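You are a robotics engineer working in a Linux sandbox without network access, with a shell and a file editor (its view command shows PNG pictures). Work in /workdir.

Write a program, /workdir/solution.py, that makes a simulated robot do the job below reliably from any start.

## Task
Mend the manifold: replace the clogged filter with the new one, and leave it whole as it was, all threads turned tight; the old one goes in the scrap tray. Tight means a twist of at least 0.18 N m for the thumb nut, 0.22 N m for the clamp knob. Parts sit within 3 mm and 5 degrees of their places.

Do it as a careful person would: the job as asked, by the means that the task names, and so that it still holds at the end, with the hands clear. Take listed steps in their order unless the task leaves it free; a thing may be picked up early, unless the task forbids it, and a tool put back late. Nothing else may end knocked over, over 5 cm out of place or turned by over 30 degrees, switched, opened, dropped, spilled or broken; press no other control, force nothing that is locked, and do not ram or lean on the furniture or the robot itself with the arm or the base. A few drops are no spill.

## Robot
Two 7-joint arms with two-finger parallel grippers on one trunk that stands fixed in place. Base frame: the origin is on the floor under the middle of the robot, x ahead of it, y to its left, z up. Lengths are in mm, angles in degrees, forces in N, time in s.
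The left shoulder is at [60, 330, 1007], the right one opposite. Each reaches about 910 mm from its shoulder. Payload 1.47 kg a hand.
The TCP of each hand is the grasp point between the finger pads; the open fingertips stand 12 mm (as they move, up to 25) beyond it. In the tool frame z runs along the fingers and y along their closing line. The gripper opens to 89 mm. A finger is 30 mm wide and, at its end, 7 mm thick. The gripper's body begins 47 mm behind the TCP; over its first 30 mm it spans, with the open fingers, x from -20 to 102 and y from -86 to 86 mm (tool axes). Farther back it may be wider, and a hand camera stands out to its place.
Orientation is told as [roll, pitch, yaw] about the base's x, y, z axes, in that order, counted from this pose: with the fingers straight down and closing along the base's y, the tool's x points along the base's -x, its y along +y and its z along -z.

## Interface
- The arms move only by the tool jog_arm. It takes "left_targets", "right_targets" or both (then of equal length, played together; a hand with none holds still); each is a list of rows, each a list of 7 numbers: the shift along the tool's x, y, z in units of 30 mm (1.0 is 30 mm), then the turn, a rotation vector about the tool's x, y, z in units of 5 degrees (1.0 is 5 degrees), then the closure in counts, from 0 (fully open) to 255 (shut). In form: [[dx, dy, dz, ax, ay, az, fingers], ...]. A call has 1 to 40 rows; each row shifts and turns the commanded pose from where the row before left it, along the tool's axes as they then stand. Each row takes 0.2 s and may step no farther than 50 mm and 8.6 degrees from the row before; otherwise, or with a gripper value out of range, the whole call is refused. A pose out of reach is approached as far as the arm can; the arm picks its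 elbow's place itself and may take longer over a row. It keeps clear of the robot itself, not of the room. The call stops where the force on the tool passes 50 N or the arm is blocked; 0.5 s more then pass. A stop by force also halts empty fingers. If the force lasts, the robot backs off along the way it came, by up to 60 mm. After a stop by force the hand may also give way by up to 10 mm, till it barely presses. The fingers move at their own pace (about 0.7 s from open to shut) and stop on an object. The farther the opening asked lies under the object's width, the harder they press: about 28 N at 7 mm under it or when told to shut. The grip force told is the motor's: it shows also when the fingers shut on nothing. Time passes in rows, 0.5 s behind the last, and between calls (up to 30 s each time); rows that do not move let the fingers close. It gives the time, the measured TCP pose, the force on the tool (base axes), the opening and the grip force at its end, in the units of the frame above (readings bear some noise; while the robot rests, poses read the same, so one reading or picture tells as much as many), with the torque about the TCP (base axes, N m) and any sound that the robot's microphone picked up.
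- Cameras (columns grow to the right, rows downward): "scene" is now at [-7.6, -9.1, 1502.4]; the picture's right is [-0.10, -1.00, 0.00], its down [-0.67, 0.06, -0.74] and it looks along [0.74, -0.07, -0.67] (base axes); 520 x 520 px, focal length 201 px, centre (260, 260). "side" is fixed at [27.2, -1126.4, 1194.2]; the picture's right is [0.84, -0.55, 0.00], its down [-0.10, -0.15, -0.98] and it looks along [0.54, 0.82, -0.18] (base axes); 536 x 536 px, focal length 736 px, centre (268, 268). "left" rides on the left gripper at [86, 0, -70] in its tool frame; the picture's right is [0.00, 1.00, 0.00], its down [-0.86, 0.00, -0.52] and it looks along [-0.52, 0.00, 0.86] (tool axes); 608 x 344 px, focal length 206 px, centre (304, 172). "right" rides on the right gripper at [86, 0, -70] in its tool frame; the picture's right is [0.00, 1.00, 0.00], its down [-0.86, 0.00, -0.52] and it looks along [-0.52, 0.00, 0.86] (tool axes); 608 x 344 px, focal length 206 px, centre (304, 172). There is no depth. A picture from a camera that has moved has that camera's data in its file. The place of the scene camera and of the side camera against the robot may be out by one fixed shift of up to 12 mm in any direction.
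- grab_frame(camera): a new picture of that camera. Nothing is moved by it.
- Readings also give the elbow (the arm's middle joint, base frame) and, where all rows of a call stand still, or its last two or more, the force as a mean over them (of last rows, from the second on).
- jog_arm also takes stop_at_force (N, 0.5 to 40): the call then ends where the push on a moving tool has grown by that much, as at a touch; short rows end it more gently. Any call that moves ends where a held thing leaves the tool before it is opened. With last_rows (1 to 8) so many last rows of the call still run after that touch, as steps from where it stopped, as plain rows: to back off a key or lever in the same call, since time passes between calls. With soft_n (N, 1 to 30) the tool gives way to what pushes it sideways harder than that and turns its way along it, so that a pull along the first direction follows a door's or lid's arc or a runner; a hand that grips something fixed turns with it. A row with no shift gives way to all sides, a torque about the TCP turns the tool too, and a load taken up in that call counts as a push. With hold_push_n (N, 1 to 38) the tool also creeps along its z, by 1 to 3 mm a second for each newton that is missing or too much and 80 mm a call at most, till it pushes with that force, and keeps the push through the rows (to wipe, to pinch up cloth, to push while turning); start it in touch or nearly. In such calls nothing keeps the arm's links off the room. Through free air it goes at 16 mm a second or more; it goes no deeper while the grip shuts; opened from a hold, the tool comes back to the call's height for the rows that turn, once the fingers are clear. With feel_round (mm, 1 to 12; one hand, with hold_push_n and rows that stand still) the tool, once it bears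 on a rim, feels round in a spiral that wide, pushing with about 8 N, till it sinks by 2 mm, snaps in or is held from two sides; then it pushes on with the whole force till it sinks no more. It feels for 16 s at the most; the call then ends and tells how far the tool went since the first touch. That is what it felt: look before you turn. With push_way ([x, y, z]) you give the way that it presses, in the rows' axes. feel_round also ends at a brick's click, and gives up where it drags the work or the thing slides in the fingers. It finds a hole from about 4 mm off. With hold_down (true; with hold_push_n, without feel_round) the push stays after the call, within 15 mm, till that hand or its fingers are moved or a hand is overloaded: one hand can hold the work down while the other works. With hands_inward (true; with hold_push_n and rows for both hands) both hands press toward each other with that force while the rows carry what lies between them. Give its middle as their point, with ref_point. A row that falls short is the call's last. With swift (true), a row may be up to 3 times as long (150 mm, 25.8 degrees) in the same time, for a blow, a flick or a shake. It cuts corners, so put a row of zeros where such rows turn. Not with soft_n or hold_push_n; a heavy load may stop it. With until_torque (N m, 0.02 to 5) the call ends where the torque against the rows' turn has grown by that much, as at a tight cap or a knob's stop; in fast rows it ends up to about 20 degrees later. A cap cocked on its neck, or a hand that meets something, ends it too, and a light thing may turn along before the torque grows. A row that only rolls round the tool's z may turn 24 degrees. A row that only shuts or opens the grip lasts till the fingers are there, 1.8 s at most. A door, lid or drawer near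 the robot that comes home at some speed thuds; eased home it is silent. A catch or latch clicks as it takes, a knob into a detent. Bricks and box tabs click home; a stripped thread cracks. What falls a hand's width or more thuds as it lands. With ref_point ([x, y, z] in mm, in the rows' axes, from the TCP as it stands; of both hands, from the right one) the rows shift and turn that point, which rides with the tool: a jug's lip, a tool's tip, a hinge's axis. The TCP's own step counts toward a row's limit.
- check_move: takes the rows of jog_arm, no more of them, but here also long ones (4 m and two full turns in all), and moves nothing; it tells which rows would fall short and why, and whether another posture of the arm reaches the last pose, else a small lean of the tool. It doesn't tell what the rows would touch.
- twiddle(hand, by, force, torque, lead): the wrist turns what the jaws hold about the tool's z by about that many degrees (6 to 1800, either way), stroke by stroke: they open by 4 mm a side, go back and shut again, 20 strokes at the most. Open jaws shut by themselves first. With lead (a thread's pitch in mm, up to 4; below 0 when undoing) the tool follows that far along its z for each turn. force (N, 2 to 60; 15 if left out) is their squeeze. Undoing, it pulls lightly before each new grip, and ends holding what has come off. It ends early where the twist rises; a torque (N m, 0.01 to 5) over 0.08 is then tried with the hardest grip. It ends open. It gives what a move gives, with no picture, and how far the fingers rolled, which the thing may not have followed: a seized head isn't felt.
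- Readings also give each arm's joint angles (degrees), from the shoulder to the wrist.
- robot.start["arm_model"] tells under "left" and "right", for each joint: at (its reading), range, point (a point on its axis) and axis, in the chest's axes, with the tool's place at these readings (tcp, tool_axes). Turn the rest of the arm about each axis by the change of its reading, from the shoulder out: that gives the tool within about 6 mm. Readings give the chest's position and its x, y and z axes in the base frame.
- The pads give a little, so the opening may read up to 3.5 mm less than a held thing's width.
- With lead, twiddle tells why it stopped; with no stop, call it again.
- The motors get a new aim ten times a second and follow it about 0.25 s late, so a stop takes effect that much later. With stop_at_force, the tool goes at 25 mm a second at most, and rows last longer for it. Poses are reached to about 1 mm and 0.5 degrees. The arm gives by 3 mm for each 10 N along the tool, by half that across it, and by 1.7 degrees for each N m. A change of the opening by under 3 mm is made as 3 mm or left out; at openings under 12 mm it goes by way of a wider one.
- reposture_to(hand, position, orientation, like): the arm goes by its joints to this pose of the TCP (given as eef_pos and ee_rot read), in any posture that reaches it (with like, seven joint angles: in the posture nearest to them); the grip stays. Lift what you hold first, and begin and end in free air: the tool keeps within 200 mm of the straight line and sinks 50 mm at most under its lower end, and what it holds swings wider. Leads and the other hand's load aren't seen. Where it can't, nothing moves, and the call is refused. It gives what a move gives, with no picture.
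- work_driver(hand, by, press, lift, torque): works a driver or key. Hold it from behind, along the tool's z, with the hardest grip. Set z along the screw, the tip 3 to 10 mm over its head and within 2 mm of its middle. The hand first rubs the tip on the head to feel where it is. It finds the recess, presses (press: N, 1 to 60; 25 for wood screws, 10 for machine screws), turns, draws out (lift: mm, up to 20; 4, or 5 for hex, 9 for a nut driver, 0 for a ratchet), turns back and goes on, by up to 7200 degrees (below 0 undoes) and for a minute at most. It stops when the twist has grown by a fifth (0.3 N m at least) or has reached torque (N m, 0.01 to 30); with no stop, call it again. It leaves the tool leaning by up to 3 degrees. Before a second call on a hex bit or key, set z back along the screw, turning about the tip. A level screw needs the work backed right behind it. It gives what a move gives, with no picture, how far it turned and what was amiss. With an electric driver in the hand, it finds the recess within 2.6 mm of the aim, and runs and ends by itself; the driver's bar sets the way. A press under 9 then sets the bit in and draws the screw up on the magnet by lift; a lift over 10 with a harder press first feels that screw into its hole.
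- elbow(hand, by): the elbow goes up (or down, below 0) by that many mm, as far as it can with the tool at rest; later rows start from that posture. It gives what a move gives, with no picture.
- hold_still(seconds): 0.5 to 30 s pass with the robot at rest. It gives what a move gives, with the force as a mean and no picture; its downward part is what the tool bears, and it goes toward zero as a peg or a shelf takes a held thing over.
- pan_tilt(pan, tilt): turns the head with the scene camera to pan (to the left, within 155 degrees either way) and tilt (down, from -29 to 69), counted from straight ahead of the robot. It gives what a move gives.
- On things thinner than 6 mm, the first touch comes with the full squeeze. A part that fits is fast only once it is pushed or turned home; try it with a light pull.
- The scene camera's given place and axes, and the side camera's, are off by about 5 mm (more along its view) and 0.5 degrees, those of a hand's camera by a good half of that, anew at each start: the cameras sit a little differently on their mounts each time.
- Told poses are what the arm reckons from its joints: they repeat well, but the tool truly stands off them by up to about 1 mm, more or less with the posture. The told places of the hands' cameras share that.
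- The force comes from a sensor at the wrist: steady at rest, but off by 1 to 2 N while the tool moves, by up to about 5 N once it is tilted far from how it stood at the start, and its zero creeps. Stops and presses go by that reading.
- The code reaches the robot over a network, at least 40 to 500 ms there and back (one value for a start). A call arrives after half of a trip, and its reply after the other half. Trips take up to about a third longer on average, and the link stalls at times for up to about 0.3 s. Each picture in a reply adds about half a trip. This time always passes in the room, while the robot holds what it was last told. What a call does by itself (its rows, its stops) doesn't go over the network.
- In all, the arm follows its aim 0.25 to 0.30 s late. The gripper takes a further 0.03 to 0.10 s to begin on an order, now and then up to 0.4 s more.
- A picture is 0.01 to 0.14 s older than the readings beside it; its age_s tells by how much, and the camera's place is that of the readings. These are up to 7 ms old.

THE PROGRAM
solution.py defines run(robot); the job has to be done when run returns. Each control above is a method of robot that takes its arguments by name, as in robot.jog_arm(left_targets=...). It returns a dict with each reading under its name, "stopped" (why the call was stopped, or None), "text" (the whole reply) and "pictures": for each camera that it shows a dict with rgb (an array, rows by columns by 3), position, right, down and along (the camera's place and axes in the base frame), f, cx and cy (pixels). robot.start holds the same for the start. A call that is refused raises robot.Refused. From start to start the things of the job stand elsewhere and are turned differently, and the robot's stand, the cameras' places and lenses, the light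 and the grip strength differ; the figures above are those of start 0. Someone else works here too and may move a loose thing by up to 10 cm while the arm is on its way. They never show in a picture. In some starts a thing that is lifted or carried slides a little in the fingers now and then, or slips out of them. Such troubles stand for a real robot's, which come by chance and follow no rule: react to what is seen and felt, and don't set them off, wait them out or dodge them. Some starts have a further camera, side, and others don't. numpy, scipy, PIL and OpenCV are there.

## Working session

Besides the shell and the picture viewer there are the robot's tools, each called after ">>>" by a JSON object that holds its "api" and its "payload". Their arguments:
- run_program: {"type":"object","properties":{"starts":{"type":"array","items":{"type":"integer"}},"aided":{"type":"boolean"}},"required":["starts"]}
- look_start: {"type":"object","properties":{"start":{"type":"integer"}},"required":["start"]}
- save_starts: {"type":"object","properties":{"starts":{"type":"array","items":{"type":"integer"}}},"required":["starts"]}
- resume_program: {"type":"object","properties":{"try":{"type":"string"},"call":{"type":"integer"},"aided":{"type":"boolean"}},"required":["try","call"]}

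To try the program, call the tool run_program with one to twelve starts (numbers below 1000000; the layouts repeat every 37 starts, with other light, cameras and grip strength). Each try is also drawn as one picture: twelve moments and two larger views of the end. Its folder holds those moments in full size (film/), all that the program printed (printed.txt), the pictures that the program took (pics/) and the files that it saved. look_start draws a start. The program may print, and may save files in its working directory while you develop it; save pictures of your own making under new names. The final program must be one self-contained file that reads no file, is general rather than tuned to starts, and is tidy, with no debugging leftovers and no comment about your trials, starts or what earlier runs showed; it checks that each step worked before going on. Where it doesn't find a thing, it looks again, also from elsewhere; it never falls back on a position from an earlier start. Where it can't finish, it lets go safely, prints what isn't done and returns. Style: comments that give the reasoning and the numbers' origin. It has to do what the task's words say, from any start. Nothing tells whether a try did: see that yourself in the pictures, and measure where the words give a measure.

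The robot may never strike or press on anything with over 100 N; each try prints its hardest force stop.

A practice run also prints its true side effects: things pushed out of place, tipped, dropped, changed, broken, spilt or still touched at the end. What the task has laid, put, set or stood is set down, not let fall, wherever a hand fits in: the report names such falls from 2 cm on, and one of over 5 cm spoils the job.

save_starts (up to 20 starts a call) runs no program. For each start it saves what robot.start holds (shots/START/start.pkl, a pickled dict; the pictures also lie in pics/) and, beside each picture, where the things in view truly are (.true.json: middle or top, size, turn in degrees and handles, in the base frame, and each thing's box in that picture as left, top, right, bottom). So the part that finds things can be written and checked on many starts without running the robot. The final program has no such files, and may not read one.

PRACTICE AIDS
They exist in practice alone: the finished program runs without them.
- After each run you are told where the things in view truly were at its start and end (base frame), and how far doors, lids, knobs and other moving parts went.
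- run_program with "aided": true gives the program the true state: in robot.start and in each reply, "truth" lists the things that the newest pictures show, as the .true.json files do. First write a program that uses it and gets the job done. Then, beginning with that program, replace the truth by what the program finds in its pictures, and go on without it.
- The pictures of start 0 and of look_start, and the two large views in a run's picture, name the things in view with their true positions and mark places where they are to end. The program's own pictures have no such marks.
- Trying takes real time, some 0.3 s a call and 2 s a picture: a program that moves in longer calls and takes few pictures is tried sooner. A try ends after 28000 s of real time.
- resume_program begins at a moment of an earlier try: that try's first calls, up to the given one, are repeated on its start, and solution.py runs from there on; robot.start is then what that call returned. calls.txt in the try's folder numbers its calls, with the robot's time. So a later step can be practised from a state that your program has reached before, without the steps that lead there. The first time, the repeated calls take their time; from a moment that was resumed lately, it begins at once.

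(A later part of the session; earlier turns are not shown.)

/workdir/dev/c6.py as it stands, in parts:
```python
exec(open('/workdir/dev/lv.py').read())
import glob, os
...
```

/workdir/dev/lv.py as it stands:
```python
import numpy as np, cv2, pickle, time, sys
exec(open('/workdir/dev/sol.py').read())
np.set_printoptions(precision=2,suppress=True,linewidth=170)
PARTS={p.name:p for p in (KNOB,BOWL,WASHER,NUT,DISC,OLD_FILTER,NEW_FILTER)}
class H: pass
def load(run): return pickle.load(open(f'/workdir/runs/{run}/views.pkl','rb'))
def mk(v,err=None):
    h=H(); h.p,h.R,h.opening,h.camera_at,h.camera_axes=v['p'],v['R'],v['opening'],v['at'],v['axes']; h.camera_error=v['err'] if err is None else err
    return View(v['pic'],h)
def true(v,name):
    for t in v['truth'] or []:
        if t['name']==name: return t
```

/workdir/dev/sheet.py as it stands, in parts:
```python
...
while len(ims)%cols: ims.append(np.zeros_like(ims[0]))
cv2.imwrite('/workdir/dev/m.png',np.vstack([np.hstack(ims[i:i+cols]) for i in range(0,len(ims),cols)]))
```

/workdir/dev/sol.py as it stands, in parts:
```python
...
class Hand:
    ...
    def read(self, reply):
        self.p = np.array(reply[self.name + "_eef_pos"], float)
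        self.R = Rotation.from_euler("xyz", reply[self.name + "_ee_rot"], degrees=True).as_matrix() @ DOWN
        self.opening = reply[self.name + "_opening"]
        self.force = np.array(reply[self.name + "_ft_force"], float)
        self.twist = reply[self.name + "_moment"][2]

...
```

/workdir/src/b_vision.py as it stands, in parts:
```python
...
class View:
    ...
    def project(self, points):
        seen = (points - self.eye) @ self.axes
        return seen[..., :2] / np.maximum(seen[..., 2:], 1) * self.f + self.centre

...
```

```bash
cd /workdir; grep -n -A14 "> screw_tight" runs/020_start23/trace.txt | head -20 | cut -c1-220;  sed -n 1005,1100p runs/020_start27/trace.txt | cut -c1-200
```

```text
648:  650.1 #366    > screw_tight(right,thumb nut)
649-  653.8 #367     roll(right,-270.00,-1.75,23.90,until_torque=0.10) = True err [0.00 0.00 1.05] z 886.7 yaw -289 F [0.20 0.50 1.10] M 0.000 w 25.9 g 27.3
650-  658.1 #369     roll(right,270.00) = True err [-0.90 0.10 0.15] z 885.8 yaw -19 F [0.30 0.10 0.40] M -0.020 w 38.1 g 0.1
651-  659.1 #370     go(right,([639.78 -49.90 886.41],-19.10,0)) = True err [-0.48 0.20 0.49] z 886.9 yaw -19 F [0.20 0.10 0.40] M 0.000 w 38.1 g 0.0
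652-  660.4 #371     grip(right,thumb nut,([639.78 -49.90 859.56],[0.00 0.00 1.00])) = True err [-0.38 0.30 0.49] z 886.9 yaw -19 F [0.50 0.60 0.20] M -0.010 w 25.9 g 22.5
653-  663.6 #372     roll(right,-270.00,-1.75,23.90,until_torque=0.10) = True err [0.02 -0.40 1.54] z 886.2 yaw -289 F [2.30 -1.30 2.40] M 0.000 w 25.9 g 22.3
654-  663.6 #372     > comes_up(right,0.40)
655-  664.7 #373      go(right,([639.78 -49.90 890.20],-289.10,0),bound=True) = True err [0.02 -0.40 -4.00] z 886.2 yaw -289 F [4.30 -0.20 -5.00] M -0.020 w 25.9 g 22.2
656-  665.8 #374      go(right,([639.78 -49.90 886.20],-289.10,0),bound=True) = True err [0.02 -0.40 0.00] z 886.2 yaw -289 F [0.90 -2.10 0.50] M -0.030 w 25.9 g 23.1
657-  665.8 #374     < comes_up = False 
658-  670.1 #376     roll(right,270.00) = True err [-0.18 0.20 0.40] z 886.6 yaw -19 F [0.30 0.20 0.50] M -0.010 w 38.1 g 0.1
659-  671.1 #377     go(right,([639.78 -49.90 885.66],-19.10,0)) = True err [-0.28 0.40 0.94] z 886.6 yaw -19 F [0.10 0.20 0.40] M -0.010 w 38.1 g 0.1
660-  672.1 #378     grip(right,thumb nut,([639.78 -49.90 858.81],[0.00 0.00 1.00])) = True err [-0.28 0.30 0.94] z 886.6 yaw -19 F [0.00 -0.10 0.50] M -0.010 w 25.9 g 22.2
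661-  676.2 #379     roll(right,-270.00,-0.75,23.90,until_torque=0.10) = True err [0.12 -0.50 0.69] z 885.6 yaw -289 F [-0.80 -2.20 2.90] M 0.010 w 25.9 g 22.3
662-  680.5 #381     roll(right,270.00) = True err [-0.68 0.00 0.29] z 885.2 yaw -19 F [-0.10 0.00 0.30] M -0.010 w 38.1 g 0.1
--
925:  966.9 #529    > screw_tight(right,clamp knob)
926-  971.4 #530     roll(right,-270.00,-1.75,23.90,until_torque=0.10) = True err [0.40 -1.00 1.05] z 921.1 yaw -289 F [-1.30 -2.00 0.30] M 0.040 w 37.8 g 26.8
927-  975.7 #532     roll(right,270.00) = True err [0.60 -0.20 0.65] z 920.7 yaw -19 F [0.20 0.40 0.30] M -0.010 w 49.3 g 0.1
928-  976.9 #533     go(right,([639.78 -49.90 921.63],-18.90,0)) = True err [0.22 -0.50 0.47] z 922.1 yaw -19 F [-0.10 0.40 0.40] M 0.000 w 49.3 g 0.0
 1016.8 #557    go(left,([641.00 -0.40 930.60],285.50,-0.50),bound=True) = True err [0.10 -0.30 -0.70] z 929.9 yaw 286 F [0.20 1.20 -0.70] M -0.020 w 38.0 g 27.5
 1017.9 #558    go(left,([640.96 1.34 930.60],285.43,0.00)) = True err [0.24 0.16 -0.50] z 930.1 yaw 285 F [0.20 1.20 -0.80] M -0.020 w 38.0 g 28.1
 1020.3 #559    go(left,([640.96 1.34 916.80],285.43,0.00),pace=1.00,touch=5,bound=True) = False err [0.00 0.00 0.00] z 925.6 yaw 286 F [0.10 3.70 0.20] M -0.020 w 38.0 g 27.2
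 1021.5 #560    go(left,([641.40 2.60 928.10],285.50,0.30),bound=True) = True err [-0.50 -1.60 -0.20] z 927.9 yaw 286 F [0.10 1.40 -0.80] M -0.020 w 38.0 g 27.1
 1022.7 #561    go(left,([640.16 1.34 928.10],285.43,0.00)) = True err [-0.56 -1.64 0.20] z 928.3 yaw 285 F [0.50 1.40 -0.20] M -0.010 w 38.0 g 27.2
 1024.7 #562    go(left,([640.16 1.34 916.80],285.43,0.00),pace=1.00,touch=5,bound=True) = False err [0.00 0.00 0.00] z 927.8 yaw 285 F [0.30 1.50 0.40] M -0.020 w 38.0 g 26.9
 1025.8 #563    go(left,([639.80 -0.10 930.30],285.20,0.00),bound=True) = True err [0.30 0.10 -0.60] z 929.7 yaw 285 F [0.10 1.40 -0.80] M -0.030 w 38.0 g 27.6
 1026.9 #564    go(left,([639.76 0.65 930.30],285.43,0.00)) = True err [0.04 0.45 -0.40] z 929.9 yaw 285 F [0.00 1.30 -0.90] M -0.020 w 38.0 g 27.6
 1029.3 #565    go(left,([639.76 0.65 916.80],285.43,0.00),pace=1.00,touch=5,bound=True) = False err [0.00 0.00 0.00] z 926.1 yaw 285 F [-0.40 3.80 0.60] M -0.010 w 38.0 g 27.6
 1030.4 #566    go(left,([640.20 2.40 928.60],285.30,0.20),bound=True) = True err [-0.90 -2.50 0.20] z 928.8 yaw 285 F [0.20 1.30 -0.90] M -0.020 w 38.0 g 27.8
 1031.5 #567    go(left,([640.16 -0.04 928.60],285.43,0.00)) = True err [-0.56 -1.26 0.00] z 928.6 yaw 285 F [0.20 1.40 -0.70] M -0.010 w 38.0 g 27.6
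 1033.6 #568    go(left,([640.16 -0.04 916.80],285.43,0.00),pace=1.00,touch=5,bound=True) = False err [0.00 0.00 0.00] z 927.7 yaw 286 F [0.20 1.50 0.60] M -0.030 w 38.0 g 27.6
 1034.7 #569    go(left,([639.80 -1.90 930.20],285.70,-0.50),bound=True) = True err [0.00 0.00 -0.80] z 929.4 yaw 286 F [0.20 1.30 -0.60] M -0.020 w 38.0 g 27.0
 1035.8 #570    go(left,([640.96 -0.04 930.20],285.43,0.00)) = True err [0.04 -0.06 -0.70] z 929.5 yaw 285 F [0.20 1.20 -0.80] M -0.010 w 38.0 g 27.3
 1038.1 #571    go(left,([640.96 -0.04 916.80],285.43,0.00),pace=1.00,touch=5,bound=True) = False err [0.00 0.00 0.00] z 927.7 yaw 285 F [0.30 1.30 0.20] M -0.020 w 38.0 g 27.9
 1039.2 #572    go(left,([641.10 0.40 930.20],285.20,0.10),bound=True) = True err [-0.20 0.00 -0.20] z 930.0 yaw 285 F [0.10 1.30 -1.10] M -0.010 w 38.0 g 27.3
 1039.2 #572    > check_grip(left)
 1039.2 #573       TRUTH clamp knob [642.0, -10.0, 910.0] tilt 52
 1039.2 #573     view99 left
 1039.2 #573       match view99 clamp knob 0.56 at [640.87 0.26 893.48] axis [0.00 -0.00 1.00] moved [-0.00 0.00 -1.94]
 1039.2 #573    < check_grip = view99 
 1040.7 #574    go(left,([642.16 0.65 930.20],285.43,0.00)) = True err [-0.16 -0.45 -0.50] z 929.7 yaw 285 F [0.00 1.40 -0.90] M -0.020 w 38.0 g 27.1
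 1043.1 #575    go(left,([642.16 0.65 916.80],285.43,0.00),pace=1.00,touch=5,bound=True) = False err [0.00 0.00 0.00] z 927.6 yaw 286 F [0.20 1.50 0.20] M -0.020 w 38.0 g 27.3
 1044.2 #576    go(left,([642.10 0.40 930.10],285.70,0.10),bound=True) = True err [0.10 0.10 -0.40] z 929.7 yaw 286 F [0.10 1.40 -0.80] M -0.020 w 38.0 g 27.3
 1045.3 #577    go(left,([641.95 1.45 930.10],285.43,0.00)) = True err [-0.85 0.15 -0.50] z 929.6 yaw 285 F [0.10 1.20 -0.80] M -0.010 w 38.0 g 27.5
 1047.8 #578    go(left,([641.95 1.45 916.80],285.43,0.00),pace=1.00,touch=5,bound=True) = False err [0.00 0.00 0.00] z 925.3 yaw 285 F [0.10 2.50 -0.30] M -0.020 w 38.0 g 26.8
 1048.9 #579    go(left,([641.50 2.80 927.80],285.20,0.20),bound=True) = True err [-0.10 -1.40 -0.10] z 927.7 yaw 285 F [0.20 1.10 -0.90] M -0.020 w 38.0 g 27.2
 1050.0 #580    go(left,([641.36 2.04 927.80],285.43,0.00)) = True err [-0.06 -1.34 0.70] z 928.5 yaw 285 F [0.00 1.30 -1.10] M -0.020 w 38.0 g 26.8
 1051.8 #581    go(left,([641.36 2.04 916.80],285.43,0.00),pace=1.00,touch=5,bound=True) = False err [0.00 0.00 0.00] z 927.7 yaw 286 F [0.30 1.20 0.00] M -0.020 w 38.0 g 27.0
 1052.9 #582    go(left,([641.30 0.80 930.20],285.70,0.10),bound=True) = True err [0.20 0.10 -0.20] z 930.0 yaw 286 F [0.30 1.40 -0.90] M -0.010 w 38.0 g 27.3
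 1054.0 #583    go(left,([640.56 2.25 930.20],285.43,0.00)) = True err [-0.06 0.25 -0.00] z 930.2 yaw 285 F [0.10 1.10 -0.80] M -0.020 w 38.0 g 27.5
 1056.6 #584    go(left,([640.56 2.25 916.80],285.43,0.00),pace=1.00,touch=5,bound=True) = False err [0.00 0.00 0.00] z 924.6 yaw 285 F [0.00 2.40 -0.10] M -0.020 w 38.0 g 27.2
 1056.6 #584    > screw_tight(left,clamp knob)
 1059.9 #585     roll(left,-270.00,-1.75,23.90,until_torque=0.10) = True err [-2.10 -3.50 2.25] z 925.1 yaw 15 F [-3.50 0.50 2.10] M -0.010 w 38.0 g 27.0
 1061.4 #586       SOUND heard: thud
 1064.8 #587     roll(left,270.00) = True err [-0.80 -0.70 1.05] z 923.9 yaw 285 F [0.20 1.50 -0.60] M -0.020 w 49.8 g 0.2
 1065.9 #588     go(left,([640.62 0.46 921.54],285.20,0)) = True err [-0.42 -1.46 0.36] z 921.9 yaw 285 F [0.10 1.30 -0.60] M -0.020 w 49.8 g 0.1
 1067.0 #589     grip(left,clamp knob,([640.62 0.46 887.47],[0.00 0.00 1.00])) = False err [-0.42 -1.36 0.36] z 921.9 yaw 285 F [0.10 1.20 -0.50] M -0.020 w 29.6 g 0.0
 1067.0 #589    ! screw_tight(left,clamp knob) Dropped the clamp knob slipped from the fingers
 1067.0 #589   ! thread_on(left,285.43) Dropped the clamp knob slipped from the fingers
 1067.0 #589  ! put_on_post(left) Dropped the clamp knob slipped from the fingers
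 1067.0 #589  > leave(left,clamp knob,([640.62 0.46 887.47],[0.00 0.00 1.00]))
 1069.8 #591   go(left,([640.62 0.46 961.54],285.20,0),pace=10) = True err [0.08 -0.56 1.26] z 962.8 yaw 285 F [0.00 1.40 -0.60] M -0.030 w 51.7 g 0.1
 1069.8 #591  > locate(clamp knob)
 1071.9 #593   > examine(clamp knob,[640.62 0.46 900.72])
 1077.4 #594    go(left,([606.88 -8.85 958.22],105.43,0),pace=35) = True err [0.22 -0.05 -0.52] z 957.7 yaw 105 F [0.10 1.20 -0.80] M -0.010 w 69.5 g 0.1
 1077.4 #595      TRUTH clamp knob [746.0, 22.0, 752.0] tilt 0
 1077.4 #595    view100 left
 1081.0 #596    go(left,([631.30 34.20 958.22],195.43,0),pace=35) = True err [0.20 0.50 -0.22] z 958.0 yaw 195 F [0.10 1.20 -0.80] M -0.020 w 69.5 g 0.0
 1081.0 #597    view101 left
 1081.0 #597      fit (view100,view101) clamp knob from [640.62 0.46 900.72]: 0.29 middle [635.68 7.88 860.61] axis [-0.61 0.79 0.00]
 1081.0 #597      match view100 clamp knob 0.04 at [640.62 0.46 885.30] axis [0.00 0.00 1.00] moved [0.00 0.00 -3.42]
 1081.0 #597      match view101 clamp knob 0.03 at [640.62 0.46 879.55] axis [0.00 0.00 1.00] moved [0.00 0.00 -9.17]
 1081.0 #597   < examine = (0.29,([643.32 -2.01 860.61],[-0.61 0.79 0.00])) 
 1085.2 #598   go(left,([610.41 17.60 942.19],150.43,10),pace=35) = True err [-0.11 -0.70 -0.89] z 941.3 yaw 150 F [0.10 1.30 -0.70] M -0.050 w 69.5 g 0.1
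 1086.3 #599   go(left,([610.41 17.60 937.19],150.43,10),pace=35) = True err [-0.51 -0.50 -0.19] z 937.0 yaw 150 F [0.10 1.40 -0.70] M -0.050 w 69.5 g 0.0
 1086.3 #600   view102 left
 1086.3 #600     fit (view102) clamp knob from [472.62 22.46 755.97]: 0.83 middle [417.47 21.01 759.22] axis [-0.19 -0.98 0.00]
 1086.3 #600     fit (view102) clamp knob from [682.62 -3.54 755.97]: 0.86 middle [672.68 0.31 759.22] axis [1.00 0.04 0.00]
 1086.3 #600     fit (view102) clamp knob from [758.62 26.46 755.97]: 0.81 middle [747.48 23.00 752.72] axis [0.00 0.00 1.00]
 1086.3 #600     fit (view102) clamp knob from [658.62 54.46 755.97]: 0.57 middle [668.51 56.38 755.99] axis [-0.36 0.14 -0.92]
 1086.3 #600     fit (view102) clamp knob from [616.62 66.46 755.97]: 0.55 middle [630.61 52.70 748.08] axis [0.24 0.96 0.14]
 1086.3 #600     fit (view102) clamp knob from [656.62 -45.54 755.97]: 0.86 middle [672.56 0.26 759.22] axis [1.00 0.04 0.00]
 1086.3 #600     match view102 clamp knob 0.10 at [640.62 0.46 896.25] axis [0.00 0.00 1.00] moved [0.00 0.00 7.52]
 1086.3 #600   > examine(clamp knob,[672.56 0.26 759.22])
 1091.8 #601    go(left,([610.41 17.60 950.24],150.43,10),pace=35) = True err [0.19 0.20 -0.54] z 949.7 yaw 150 F [0.30 1.40 -0.80] M -0.050 w 69.5 g 0.0
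 1094.7 #602    go(left,([646.95 44.08 950.24],76.71,20),pace=35) = True err [-0.35 -0.08 -0.04] z 950.2 yaw 77 F [0.30 1.70 -0.70] M -0.030 w 69.5 g 0.1
 1096.2 #603    go(left,([646.95 44.08 860.24],76.71,20),pace=35) = True err [0.45 0.22 0.06] z 860.3 yaw 77 F [0.10 1.70 -0.90] M -0.020 w 69.5 g 0.1
 1096.2 #604    view103 left
 1098.2 #605    go(left,([646.95 44.08 960.24],76.71,20),pace=35) = True err [0.65 0.52 0.66] z 960.9 yaw 77 F [0.10 1.30 -0.60] M -0.020 w 69.5 g 0.0
 1102.9 #606    go(left,([607.80 -17.45 960.24],226.71,20),pace=35) = True err [-0.10 -0.55 -0.14] z 960.1 yaw 227 F [0.20 1.30 -0.80] M -0.050 w 69.5 g 0.3
 1104.2 #607    go(left,([607.80 -17.45 916.62],226.71,20),pace=35) = True err [-0.00 0.65 -0.32] z 916.3 yaw 227 F [0.20 1.30 -0.80] M -0.050 w 69.5 g 0.1
 1104.2 #608    view104 left
 1104.2 #608      fit (view103,view104) clamp knob from [672.56 0.26 759.22]: 0.23 middle [665.30 29.74 708.18] axis [-0.47 0.26 -0.85]
 1104.2 #608      match view103 clamp knob 0.12 at [640.62 0.46 878.60] axis [0.00 0.00 1.00] moved [0.00 0.00 -10.13]
 1104.2 #608      match view104 clamp knob 0.14 at [640.62 0.46 889.99] axis [0.00 0.00 1.00] moved [0.00 0.00 1.26]
 1104.2 #608   < examine = (0.23,([671.13 26.49 718.75],[-0.47 0.26 -0.85])) 
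 1104.2 #608   > examine(clamp knob,[417.47 21.01 759.22])
 1110.2 #609    go(left,([382.57 18.47 874.22],94.17,0),pace=35) = True err [0.23 -0.67 0.58] z 874.8 yaw 94 F [0.10 1.40 -0.80] M -0.020 w 69.5 g 0.1
 1111.6 #610    go(left,([382.57 18.47 816.72],94.17,0),pace=35) = True err [-0.47 0.53 0.18] z 816.9 yaw 94 F [0.00 1.40 -0.50] M -0.020 w 69.5 g 0.1
 1111.6 #611    view105 left
 1115.2 #612    go(left,([414.93 55.92 816.72],184.17,0),pace=35) = True err [-0.23 0.08 0.38] z 817.1 yaw 184 F [0.10 1.50 -0.70] M -0.020 w 69.5 g 0.1
 1115.2 #613    view106 left
 1115.2 #613      fit (view105,view106) clamp knob from [417.47 21.01 759.22]: 0.41 middle [432.56 50.92 778.62] axis [-0.71 0.70 0.00]
 1115.2 #613      match view105 clamp knob 0.00 at [640.62 0.46 878.57] axis [0.00 0.00 1.00] moved [0.00 0.00 -10.15]
 1115.2 #613      match view106 clamp knob 0.00 at [640.62 0.46 878.57] axis [0.00 0.00 1.00] moved [0.00 0.00 -10.15]
 1115.2 #613   < examine = (0.41,([441.43 42.12 778.62],[-0.71 0.70 0.00])) 
 1115.2 #613   > examine(clamp knob,[747.48 23.00 752.72])
 1119.2 #614    go(left,([414.93 55.92 944.22],184.17,0),pace=35) = True err [0.17 -0.72 -0.02] z 944.2 yaw 184 F [0.00 1.30 -0.90] M -0.010 w 69.5 g 0.1
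 1122.9 #615    go(left,([718.74 65.01 944.22],80.94,40),pace=35) = True err [0.16 -0.71 0.48] z 944.7 yaw 81 F [0.40 1.80 -0.90] M -0.040 w 69.5 g 0.2
 1124.8 #616    go(left,([718.74 65.01 796.77],80.94,40),pace=35) = True err [0.56 -0.31 0.03] z 796.8 yaw 81 F [-0.20 1.60 -0.80] M 0.000 w 69.5 g 0.0
 1124.8 #617    view107 left
 1127.1 #618    go(left,([718.74 65.01 921.77],80.94,40),pace=35) = True err [-0.34 0.09 0.13] z 921.9 yaw 81 F [-0.10 1.70 -1.00] M 0.000 w 69.5 g 0.2
 1131.2 #619    go(left,([725.65 52.12 921.77],200.94,10),pace=35) = True err [-0.05 0.28 -0.47] z 921.3 yaw 201 F [0.50 1.30 -0.70] M -0.040 w 69.5 g 0.1
 1132.9 #620    go(left,([725.65 52.12 809.35],200.94,10),pace=35) = True err [-0.35 0.68 0.15] z 809.5 yaw 201 F [0.20 1.30 -0.60] M -0.050 w 69.5 g 0.1
 1132.9 #621    view108 left
```

```bash
cd /workdir; sed -n 950,1005p runs/020_start27/trace.txt | cut -c1-200
```

```text
  972.2 #528   < best_grasp = (left,180,0,([629.95 167.26 740.22],[0.00 0.00 1.00])) 
  973.7 #529   > measure(left,clamp knob,180,0)
  977.1 #530    go(left,([629.95 167.26 801.22],74.07,0),pace=35) = True err [-0.15 -0.36 -0.42] z 800.8 yaw 74 F [0.30 1.40 -0.80] M -0.020 w 57.8 g 0.1
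  977.1 #531    view92 left
  977.1 #531      match view92 clamp knob 0.62 at [628.37 165.20 740.22] axis [0.00 0.00 1.00] moved [-1.58 -2.06 0.00]
  978.5 #532    go(left,([629.95 167.26 811.22],74.07,0),pace=35) = True err [-0.55 -0.16 0.08] z 811.3 yaw 74 F [0.50 1.20 -0.80] M -0.020 w 57.8 g 0.1
  981.8 #533    go(left,([629.95 167.26 811.22],164.07,0),pace=35) = True err [-0.45 -0.36 -0.12] z 811.1 yaw 164 F [0.60 1.10 -0.60] M -0.020 w 57.8 g 0.1
  982.9 #534    go(left,([629.95 167.26 801.22],164.07,0),pace=35) = True err [0.25 0.74 0.58] z 801.8 yaw 164 F [0.20 1.50 -0.50] M -0.020 w 57.8 g 0.0
  982.9 #535    view93 left
  982.9 #535      match view93 clamp knob 0.80 at [630.05 167.06 740.22] axis [0.00 0.00 1.00] moved [0.10 -0.21 0.00]
  982.9 #535   < measure = ([628.95 167.23 740.22],[0.00 0.00 1.00]) 
  984.4 #536   go(left,([628.95 167.23 797.29],164.04,0),pace=35) = True err [-0.05 -0.13 -0.39] z 796.9 yaw 164 F [0.40 1.10 -0.50] M -0.010 w 57.8 g 0.0
  986.5 #537   go(left,([628.95 167.23 779.29],164.04,0),pace=3,touch=6) = True err [0.35 -0.03 -0.09] z 779.2 yaw 164 F [0.20 1.30 -0.30] M -0.020 w 57.8 g 0.1
  988.8 #538   go(left,([628.95 167.23 774.29],164.04,0),pace=0.80,touch=3) = True err [0.15 -0.33 0.41] z 774.7 yaw 164 F [0.30 1.10 -0.40] M -0.010 w 57.8 g 0.1
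  990.6 #539   grip(left,clamp knob,([628.95 167.23 740.22],[0.00 0.00 1.00])) = True err [0.15 -0.33 0.51] z 774.8 yaw 164 F [0.40 1.10 -0.40] M 0.000 w 38.0 g 27.0
  990.6 #539   > lift(left)
  990.6 #540    view94 left
  990.6 #540      match view94 clamp knob 0.69 at [628.92 167.22 737.85] axis [-0.00 -0.01 1.00] moved [0.00 0.02 -2.37]
  993.5 #541    go(left,([628.95 167.23 814.35],164.04,0),pace=5,touch=15) = True err [-0.15 0.47 -0.15] z 814.2 yaw 164 F [0.30 1.30 -0.70] M -0.030 w 38.0 g 27.4
  993.5 #541    > check_grip(left)
  993.5 #542       TRUTH clamp knob [619.0, 170.0, 794.0] tilt 53
  993.5 #542     view95 left
  993.5 #542       match view95 clamp knob 0.59 at [628.64 167.61 777.25] axis [-0.00 0.00 1.00] moved [0.00 -0.01 -2.37]
  993.5 #542    < check_grip = view95 
  993.5 #542   < lift = left 
  993.5 #542  < pick = left 
  993.5 #542  > put_on_post(left)
  993.5 #542   > carry(left,([640.56 0.65 944.80],285.43,0.00))
  997.9 #543    go(left,([629.40 160.26 814.80],285.43,0.00),pace=18) = True err [-0.10 0.04 -0.10] z 814.7 yaw 285 F [0.10 1.40 -0.80] M -0.020 w 38.0 g 27.2
  999.9 #544    go(left,([629.40 160.26 924.80],285.43,0.00),pace=35) = True err [0.20 -0.56 -0.30] z 924.5 yaw 285 F [0.30 1.60 -0.50] M -0.020 w 38.0 g 27.2
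 1001.9 #545    go(left,([640.56 0.65 944.80],285.43,0.00),pace=35) = True err [-0.46 -0.05 -0.60] z 944.2 yaw 285 F [0.20 1.50 -1.00] M -0.010 w 38.0 g 27.5
 1001.9 #545   > thread_on(left,285.43)
 1001.9 #545    > check_grip(left)
 1001.9 #546       TRUTH clamp knob [642.0, -10.0, 924.0] tilt 53
 1001.9 #546     view96 left
 1001.9 #546       match view96 clamp knob 0.60 at [640.18 0.29 907.25] axis [-0.00 0.00 1.00] moved [0.00 -0.01 -2.37]
 1001.9 #546    < check_grip = view96 
 1003.3 #547    go(left,([640.56 0.65 932.80],285.43,0.00)) = True err [-0.26 0.85 0.50] z 933.3 yaw 285 F [0.20 1.30 -0.60] M -0.010 w 38.0 g 27.1
 1006.1 #548    go(left,([640.56 0.65 916.80],285.43,0.00),pace=1.00,touch=5,bound=True) = False err [0.00 0.00 0.00] z 928.3 yaw 286 F [0.50 1.20 0.40] M -0.010 w 38.0 g 27.2
 1007.2 #549    go(left,([640.60 0.20 930.80],285.50,0.20),bound=True) = True err [0.00 0.20 -0.60] z 930.2 yaw 286 F [0.20 1.20 -0.70] M -0.010 w 38.0 g 27.4
 1007.2 #549    > check_grip(left)
 1007.2 #550       TRUTH clamp knob [642.0, -10.0, 910.0] tilt 52
 1007.2 #550     view97 left
 1007.2 #550       match view97 clamp knob 0.57 at [640.57 0.26 893.16] axis [0.00 -0.00 1.00] moved [-0.01 0.00 -2.46]
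 1007.2 #550    < check_grip = view97 
 1008.6 #551    go(left,([640.56 0.65 930.80],285.43,0.00)) = True err [-0.16 0.45 -0.80] z 930.0 yaw 285 F [0.10 1.30 -0.60] M -0.020 w 38.0 g 27.7
 1011.0 #552    go(left,([640.56 0.65 916.80],285.43,0.00),pace=1.00,touch=5,bound=True) = False err [0.00 0.00 0.00] z 926.2 yaw 286 F [-0.50 3.50 0.20] M -0.020 w 38.0 g 27.5
 1012.2 #553    go(left,([641.10 2.10 928.70],285.50,0.30),bound=True) = True err [-0.30 -1.70 -0.10] z 928.6 yaw 286 F [0.20 1.10 -0.60] M -0.020 w 38.0 g 27.6
 1012.2 #553    > check_grip(left)
 1012.2 #554       TRUTH clamp knob [642.0, -9.0, 908.0] tilt 52
 1012.2 #554     view98 left
 1012.2 #554       match view98 clamp knob 0.57 at [640.77 0.26 891.56] axis [0.00 -0.00 1.00] moved [-0.01 0.00 -2.46]
 1012.2 #554    < check_grip = view98 
 1013.6 #555    go(left,([641.36 0.65 928.70],285.43,0.00)) = True err [-0.56 -1.25 0.30] z 929.0 yaw 285 F [0.00 1.10 -0.70] M -0.020 w 38.0 g 27.0
 1015.7 #556    go(left,([641.36 0.65 916.80],285.43,0.00),pace=1.00,touch=5,bound=True) = False err [0.00 0.00 0.00] z 928.1 yaw 286 F [-0.10 1.10 0.40] M -0.020 w 38.0 g 27.2
 1016.8 #557    go(left,([641.00 -0.40 930.60],285.50,-0.50),bound=True) = True err [0.10 -0.30 -0.70] z 929.9 yaw 286 F [0.20 1.20 -0.70] M -0.020 w 38.0 g 27.5
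```

```bash
cd /workdir; grep -n "clamp knob" runs/020_start27/trace.txt | sed -n 1,60p | cut -c1-190
```

```text
9:   12.9 #6      TRUTH clamp knob [640.0, 0.0, 894.0] tilt 0
16:   16.6 #8      match view0 clamp knob 0.75 at [642.87 2.94 890.00] axis [0.00 0.00 1.00] moved [-1.13 -4.06 0.00]
17:   16.6 #8      match view1 clamp knob 0.73 at [639.26 -7.52 890.00] axis [0.00 0.00 1.00] moved [-1.74 3.48 0.00]
23:   24.1 #12      match view2 clamp knob 0.88 at [641.85 -1.20 890.00] axis [0.00 0.00 1.00] moved [-1.02 -4.14 0.00]
26:   26.1 #14      match view3 clamp knob 0.92 at [644.13 -3.58 890.08] axis [0.00 0.00 1.00] moved [2.23 -2.59 0.00]
29:   28.1 #16      match view4 clamp knob 0.88 at [641.56 -0.56 878.46] axis [0.00 0.00 1.00] moved [-0.66 0.23 0.00]
33:   33.8 #19      match view5 clamp knob 0.95 at [641.46 1.85 879.87] axis [0.00 0.00 1.00] moved [-0.50 2.77 0.00]
38:   40.8 #23      match view6 clamp knob 0.94 at [640.17 0.05 879.38] axis [0.00 0.00 1.00] moved [-0.86 -0.10 0.00]
43:   47.8 #27      match view7 clamp knob 0.95 at [640.58 0.63 881.33] axis [0.00 0.00 1.00] moved [-0.10 0.30 0.00]
53:   65.9 #36      match view8 clamp knob 0.87 at [636.59 1.81 882.22] axis [0.00 0.00 1.00] moved [-4.03 1.34 0.00]
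56:   67.5 #38      match view9 clamp knob 0.93 at [640.86 0.34 882.22] axis [0.00 0.00 1.00] moved [0.25 -0.12 0.00]
59:   69.4 #40      match view10 clamp knob 0.89 at [640.25 -0.48 882.22] axis [0.00 0.00 1.00] moved [-0.37 -0.94 0.00]
62:   69.4 #40  > bring(clamp knob,fn,None)
63:   69.4 #40   > take_off(clamp knob,fn)
69:   84.1 #46    > unscrew(left,clamp knob)
71:   86.8 #48     grip(left,clamp knob,([640.62 0.46 882.22],[0.00 0.00 1.00])) = True err [-0.12 0.04 0.31] z 916.6 yaw 15 F [0.10 0.20 0.70] M 0.130 w 37.6 g 27.2
75:   97.7 #53     grip(left,clamp knob,([640.62 0.46 882.97],[0.00 0.00 1.00])) = True err [0.38 -0.16 0.46] z 917.5 yaw 15 F [0.30 0.20 0.30] M -0.010 w 37.6 g 27.5
79:  108.2 #58     grip(left,clamp knob,([640.62 0.46 883.72],[0.00 0.00 1.00])) = True err [0.38 0.14 1.21] z 919.0 yaw 15 F [2.20 -0.90 2.40] M 0.020 w 37.6 g 27.5
83:  118.7 #63     grip(left,clamp knob,([640.62 0.46 884.47],[0.00 0.00 1.00])) = True err [0.08 0.14 0.76] z 919.3 yaw 15 F [0.40 0.00 0.50] M 0.010 w 37.6 g 27.7
87:  129.2 #68     grip(left,clamp knob,([640.62 0.46 885.22],[0.00 0.00 1.00])) = True err [-0.22 0.14 1.01] z 920.3 yaw 15 F [0.40 0.60 0.60] M -0.010 w 37.6 g 27.6
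91:  139.8 #73     grip(left,clamp knob,([640.62 0.46 885.97],[0.00 0.00 1.00])) = True err [-0.02 0.24 1.36] z 921.4 yaw 15 F [1.60 -0.20 0.80] M 0.000 w 37.6 g 27.7
95:  150.3 #78     grip(left,clamp knob,([640.62 0.46 886.72],[0.00 0.00 1.00])) = True err [-0.02 0.04 1.01] z 921.8 yaw 15 F [0.50 0.60 0.50] M 0.000 w 37.6 g 27.2
103:  164.1 #85     grip(left,clamp knob,([640.62 0.46 887.47],[0.00 0.00 1.00])) = True err [-0.02 0.24 0.76] z 922.3 yaw 15 F [0.50 0.10 0.60] M -0.010 w 37.6 g 27.2
111:  177.5 #92     grip(left,clamp knob,([640.62 0.46 888.22],[0.00 0.00 1.00])) = True err [0.38 0.14 0.91] z 923.2 yaw 15 F [0.50 0.40 0.60] M 0.000 w 37.6 g 27.1
118:  181.9 #95       TRUTH clamp knob [640.0, 0.0, 906.0] tilt 0
120:  181.9 #95       match view11 clamp knob 0.87 at [640.54 0.62 894.21] axis [-0.00 0.01 1.00] moved [-0.00 0.00 0.49]
123:  183.8 #97        TRUTH clamp knob [640.0, 0.0, 921.0] tilt 0
125:  183.8 #97        match view12 clamp knob 0.89 at [640.34 0.42 909.80] axis [-0.00 0.01 1.00] moved [-0.00 0.00 0.58]
137:  189.1 #101      TRUTH clamp knob [580.0, 139.0, 793.0] tilt 0
139:  189.1 #101      match view13 clamp knob 0.88 at [580.29 140.40 781.49] axis [0.00 -0.00 1.00] moved [0.00 -0.00 0.67]
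144:  194.8 #103    > leave(left,clamp knob,([581.10 140.29 740.53],[-0.00 -0.00 1.00]))
147:  197.7 #106     TRUTH clamp knob [580.0, 139.0, 752.0] tilt 0
301:  385.9 #205       match view24 clamp knob 0.46 at [639.23 46.39 740.22] axis [0.00 0.00 1.00] moved [21.04 4.58 0.00]
302:  385.9 #205       match view24 clamp knob 0.46 at [639.27 46.33 740.22] axis [0.00 0.00 1.00] moved [-20.92 4.52 0.00]
397:  455.5 #249       match view34 clamp knob 0.49 at [691.09 133.16 740.22] axis [0.00 0.00 1.00] moved [-17.56 4.66 0.00]
607:  623.3 #343     match view57 clamp knob 0.47 at [651.83 44.64 740.22] axis [0.00 0.00 1.00] moved [-29.28 17.70 0.00]
637:  645.1 #357       match view61 clamp knob 0.48 at [721.09 164.79 740.22] axis [0.00 0.00 1.00] moved [11.97 -6.14 0.00]
674:  673.2 #371     match view64 clamp knob 0.48 at [581.74 139.66 740.22] axis [0.00 0.00 1.00] moved [1.55 0.48 0.00]
675:  673.2 #371     match view64 clamp knob 0.48 at [581.69 139.57 740.22] axis [0.00 0.00 1.00] moved [-14.49 -13.60 0.00]
720:  705.0 #391       match view69 clamp knob 0.47 at [639.24 46.09 740.22] axis [0.00 0.00 1.00] moved [-19.97 4.92 0.00]
730:  716.0 #395       match view70 clamp knob 0.48 at [639.78 49.54 740.22] axis [0.00 0.00 1.00] moved [24.57 8.37 0.00]
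731:  716.0 #395       match view70 clamp knob 0.45 at [639.38 45.30 740.22] axis [0.00 0.00 1.00] moved [-21.83 6.12 0.00]
793:  835.0 #452     match view72 clamp knob 0.86 at [581.21 139.68 740.22] axis [0.00 0.00 1.00] moved [0.00 0.51 0.00]
853:  899.1 #482     match view79 clamp knob 0.73 at [580.12 140.61 740.22] axis [0.00 0.00 1.00] moved [-0.89 1.56 0.00]
878:  922.5 #497      TRUTH clamp knob [628.0, 165.0, 752.0] tilt 0
894:  934.8 #504      TRUTH clamp knob [619.0, 170.0, 755.0] tilt 53
916:  951.7 #515       match view88 clamp knob 0.49 at [630.85 166.50 740.22] axis [0.00 0.00 1.00] moved [14.74 1.89 0.00]
930:  957.5 #519       match view89 clamp knob 0.57 at [628.84 164.88 740.22] axis [0.00 0.00 1.00] moved [2.72 4.27 0.00]
940:  967.3 #524 > bring(clamp knob,fn,fn)
941:  967.3 #524  > sight((left,right),clamp knob)
946:  972.2 #528     match view91 clamp knob 0.75 at [629.95 167.26 740.22] axis [0.00 0.00 1.00] moved [1.11 2.39 0.00]
948:  972.2 #528  > pick(clamp knob,fn)
949:  972.2 #528   > best_grasp(clamp knob,fn,58)
951:  973.7 #529   > measure(left,clamp knob,180,0)
954:  977.1 #531      match view92 clamp knob 0.62 at [628.37 165.20 740.22] axis [0.00 0.00 1.00] moved [-1.58 -2.06 0.00]
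959:  982.9 #535      match view93 clamp knob 0.80 at [630.05 167.06 740.22] axis [0.00 0.00 1.00] moved [0.10 -0.21 0.00]
964:  990.6 #539   grip(left,clamp knob,([628.95 167.23 740.22],[0.00 0.00 1.00])) = True err [0.15 -0.33 0.51] z 774.8 yaw 164 F [0.40 1.10 -0.40] M 0.000 w 38.0 g 27.0
967:  990.6 #540      match view94 clamp knob 0.69 at [628.92 167.22 737.85] axis [-0.00 -0.01 1.00] moved [0.00 0.02 -2.37]
970:  993.5 #542       TRUTH clamp knob [619.0, 170.0, 794.0] tilt 53
972:  993.5 #542       match view95 clamp knob 0.59 at [628.64 167.61 777.25] axis [-0.00 0.00 1.00] moved [0.00 -0.01 -2.37]
```

```bash
cd /workdir; sed -n 853,900p runs/020_start27/trace.txt | grep -v "match view" | cut -c1-200; cat > dev/crop.py <<'EOF'
exec(open('/workdir/dev/lv.py').read())
# crop.py run part idx...
V=load(sys.argv[1]); name=sys.argv[2]; tiles=[]
for i in map(int,sys.argv[3:]):
    v=V[i]; w=mk(v)
    t=next((true(u,name) for u in V[i::-1] if true(u,name)),None)
    u,vv=w.project(np.array(t['centre'])).astype(int); u=np.clip(u,0,608); vv=np.clip(vv,0,344)
    im=cv2.copyMakeBorder(v['pic']['rgb'],80,80,80,80,cv2.BORDER_CONSTANT)
    im=cv2.resize(im[vv+80-70:vv+80+70,u+80-70:u+80+70],(350,350),interpolation=cv2.INTER_CUBIC)
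    im=np.clip(im*(140/max(np.median(im),30)),0,255).astype(np.uint8)
    cv2.putText(im,str(i),(5,20),0,0.7,(255,255,0),2); tiles.append(im)
while len(tiles)%4: tiles.append(0*tiles[0])
cv2.imwrite('/workdir/dev/m.png',np.vstack([np.hstack(tiles[i:i+4]) for i in range(0,len(tiles),4)])[...,::-1])
EOF
python3 dev/crop.py 020_start27 "clamp knob" 82 83 84 91 92 93 94 95
```

```text
  899.1 #482  < sight = False 
  899.1 #482  > locate(fiber washer)
  901.4 #484   > examine(fiber washer,[640.26 -35.20 742.22])
  903.0 #485    go(right,([596.70 -55.89 833.37],-108.06,20),pace=35) = True err [0.70 -0.31 0.53] z 833.9 yaw -108 F [-0.40 0.80 -0.60] M -0.030 w 69.5 g 0.0
  903.0 #486    view80 right
  904.5 #487    go(right,([596.70 -55.89 841.23],-108.06,20),pace=35) = True err [0.40 -0.31 -0.03] z 841.2 yaw -108 F [-0.10 0.40 -0.40] M -0.010 w 69.5 g 0.0
  907.4 #488    go(right,([589.96 -67.56 841.23],-183.06,30),pace=35) = True err [0.24 0.46 0.57] z 841.8 yaw -183 F [0.00 0.80 -0.40] M -0.060 w 69.5 g 0.0
  908.5 #489    go(right,([589.96 -67.56 826.23],-183.06,30),pace=35) = True err [-0.36 0.46 -0.13] z 826.1 yaw -183 F [0.00 0.70 0.00] M -0.050 w 69.5 g 0.0
  908.5 #490    view81 right
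  908.5 #490      fit (view80,view81) fiber washer from [640.26 -35.20 742.22]: 0.18 middle [639.14 -57.05 756.53] axis [0.00 0.00 1.00]
  908.5 #490   < examine = (0.18,([639.14 -57.05 754.53],[0.00 0.00 1.00])) 
  911.0 #491   go(right,([589.96 -67.56 891.23],-183.06,30),pace=35) = True err [-0.06 -0.14 -0.03] z 891.2 yaw -183 F [-0.20 0.60 -0.40] M -0.050 w 69.5 g 0.0
  912.9 #492   go(right,([609.30 -50.94 937.19],-153.06,10),pace=35) = True err [-0.50 -0.66 -0.29] z 936.9 yaw -153 F [-0.30 0.40 -0.50] M -0.010 w 69.5 g 0.1
  912.9 #493   view82 right
  912.9 #493     fit (view82) fiber washer from [660.26 148.80 746.72]: 0.84 middle [660.45 150.87 742.22] axis [0.00 0.00 1.00]
  912.9 #493     fit (view82) fiber washer from [638.26 62.80 746.72]: 0.55 middle [647.34 54.38 751.22] axis [-0.99 -0.17 0.00]
  912.9 #493     fit (view82) fiber washer from [640.26 -59.20 746.72]: 0.44 middle [644.31 -49.55 744.72] axis [-0.99 -0.13 0.00]
  912.9 #493   > examine(fiber washer,[660.45 150.87 742.22])
  917.6 #494    go(right,([450.00 -400.10 1052.20],-180.00,0.00),pace=35) = True err [0.10 0.50 0.70] z 1052.9 yaw -180 F [0.00 0.70 -0.30] M 0.000 w 69.5 g 0.1
  921.0 #495    go(left,([635.02 126.82 874.22],133.40,0),pace=35) = True err [0.08 -0.22 -0.82] z 873.4 yaw 133 F [0.30 1.20 -0.60] M -0.020 w 69.2 g 0.1
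  922.5 #496    go(left,([635.02 126.82 789.22],133.40,0),pace=35) = True err [-0.22 0.98 -0.32] z 788.9 yaw 133 F [0.20 1.10 -0.50] M -0.020 w 69.2 g 0.0
  922.5 #497      TRUTH clamp knob [628.0, 165.0, 752.0] tilt 0
  922.5 #497    view83 left
  925.7 #498    go(left,([643.81 181.66 789.22],208.40,0),pace=35) = True err [0.09 0.84 -0.22] z 789.0 yaw 208 F [0.30 1.20 -0.60] M -0.010 w 69.2 g 0.0
  925.7 #499    view84 left
  925.7 #499      fit (view83,view84) fiber washer from [660.45 150.87 742.22]: 0.94 middle [660.38 150.72 742.22] axis [0.00 0.00 1.00]
  925.7 #499   < examine = (0.94,([660.38 150.72 740.22],[0.00 0.00 1.00])) 
  925.7 #499  < locate = None loose middle [660.38 150.72 742.22] axis [0.00 0.00 1.00]
  925.7 #499  > pick(fiber washer,fn)
  925.7 #499   > best_grasp(fiber washer,fn,42)
  925.7 #499   < best_grasp = (left,180,0,([660.38 150.72 740.22],[0.00 0.00 1.00])) 
  928.2 #500   > measure(left,fiber washer,180,0)
  929.4 #501    go(left,([643.81 181.66 805.22],208.40,0),pace=35) = True err [0.29 0.14 -0.02] z 805.2 yaw 208 F [0.60 1.50 -0.90] M -0.020 w 42.6 g 0.2
  933.7 #502    go(left,([660.38 150.72 805.22],73.38,0),pace=35) = True err [0.32 -0.12 0.38] z 805.6 yaw 73 F [0.20 1.40 -0.80] M -0.020 w 42.6 g 0.0
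  934.8 #503    go(left,([660.38 150.72 780.22],73.38,0),pace=35) = True err [-0.48 0.08 -0.82] z 779.4 yaw 73 F [0.40 1.40 -0.90] M -0.020 w 42.6 g 0.0
  934.8 #504      TRUTH clamp knob [619.0, 170.0, 755.0] tilt 53
  934.8 #504    view85 left
  936.9 #505    go(left,([660.38 150.72 855.22],73.38,0),pace=35) = True err [-0.28 -0.22 0.18] z 855.4 yaw 73 F [0.30 1.30 -1.10] M 0.000 w 42.6 g 0.0
  940.2 #506    go(left,([660.38 150.72 855.22],163.38,0),pace=35) = True err [0.62 -0.42 0.18] z 855.4 yaw 163 F [0.80 1.20 -0.50] M -0.010 w 42.6 g 0.0
  941.7 #507    go(left,([660.38 150.72 780.22],163.38,0),pace=35) = True err [-0.18 -0.02 -0.12] z 780.1 yaw 163 F [0.60 1.10 -0.70] M -0.010 w 42.6 g 0.0
  941.7 #508    view86 left
```

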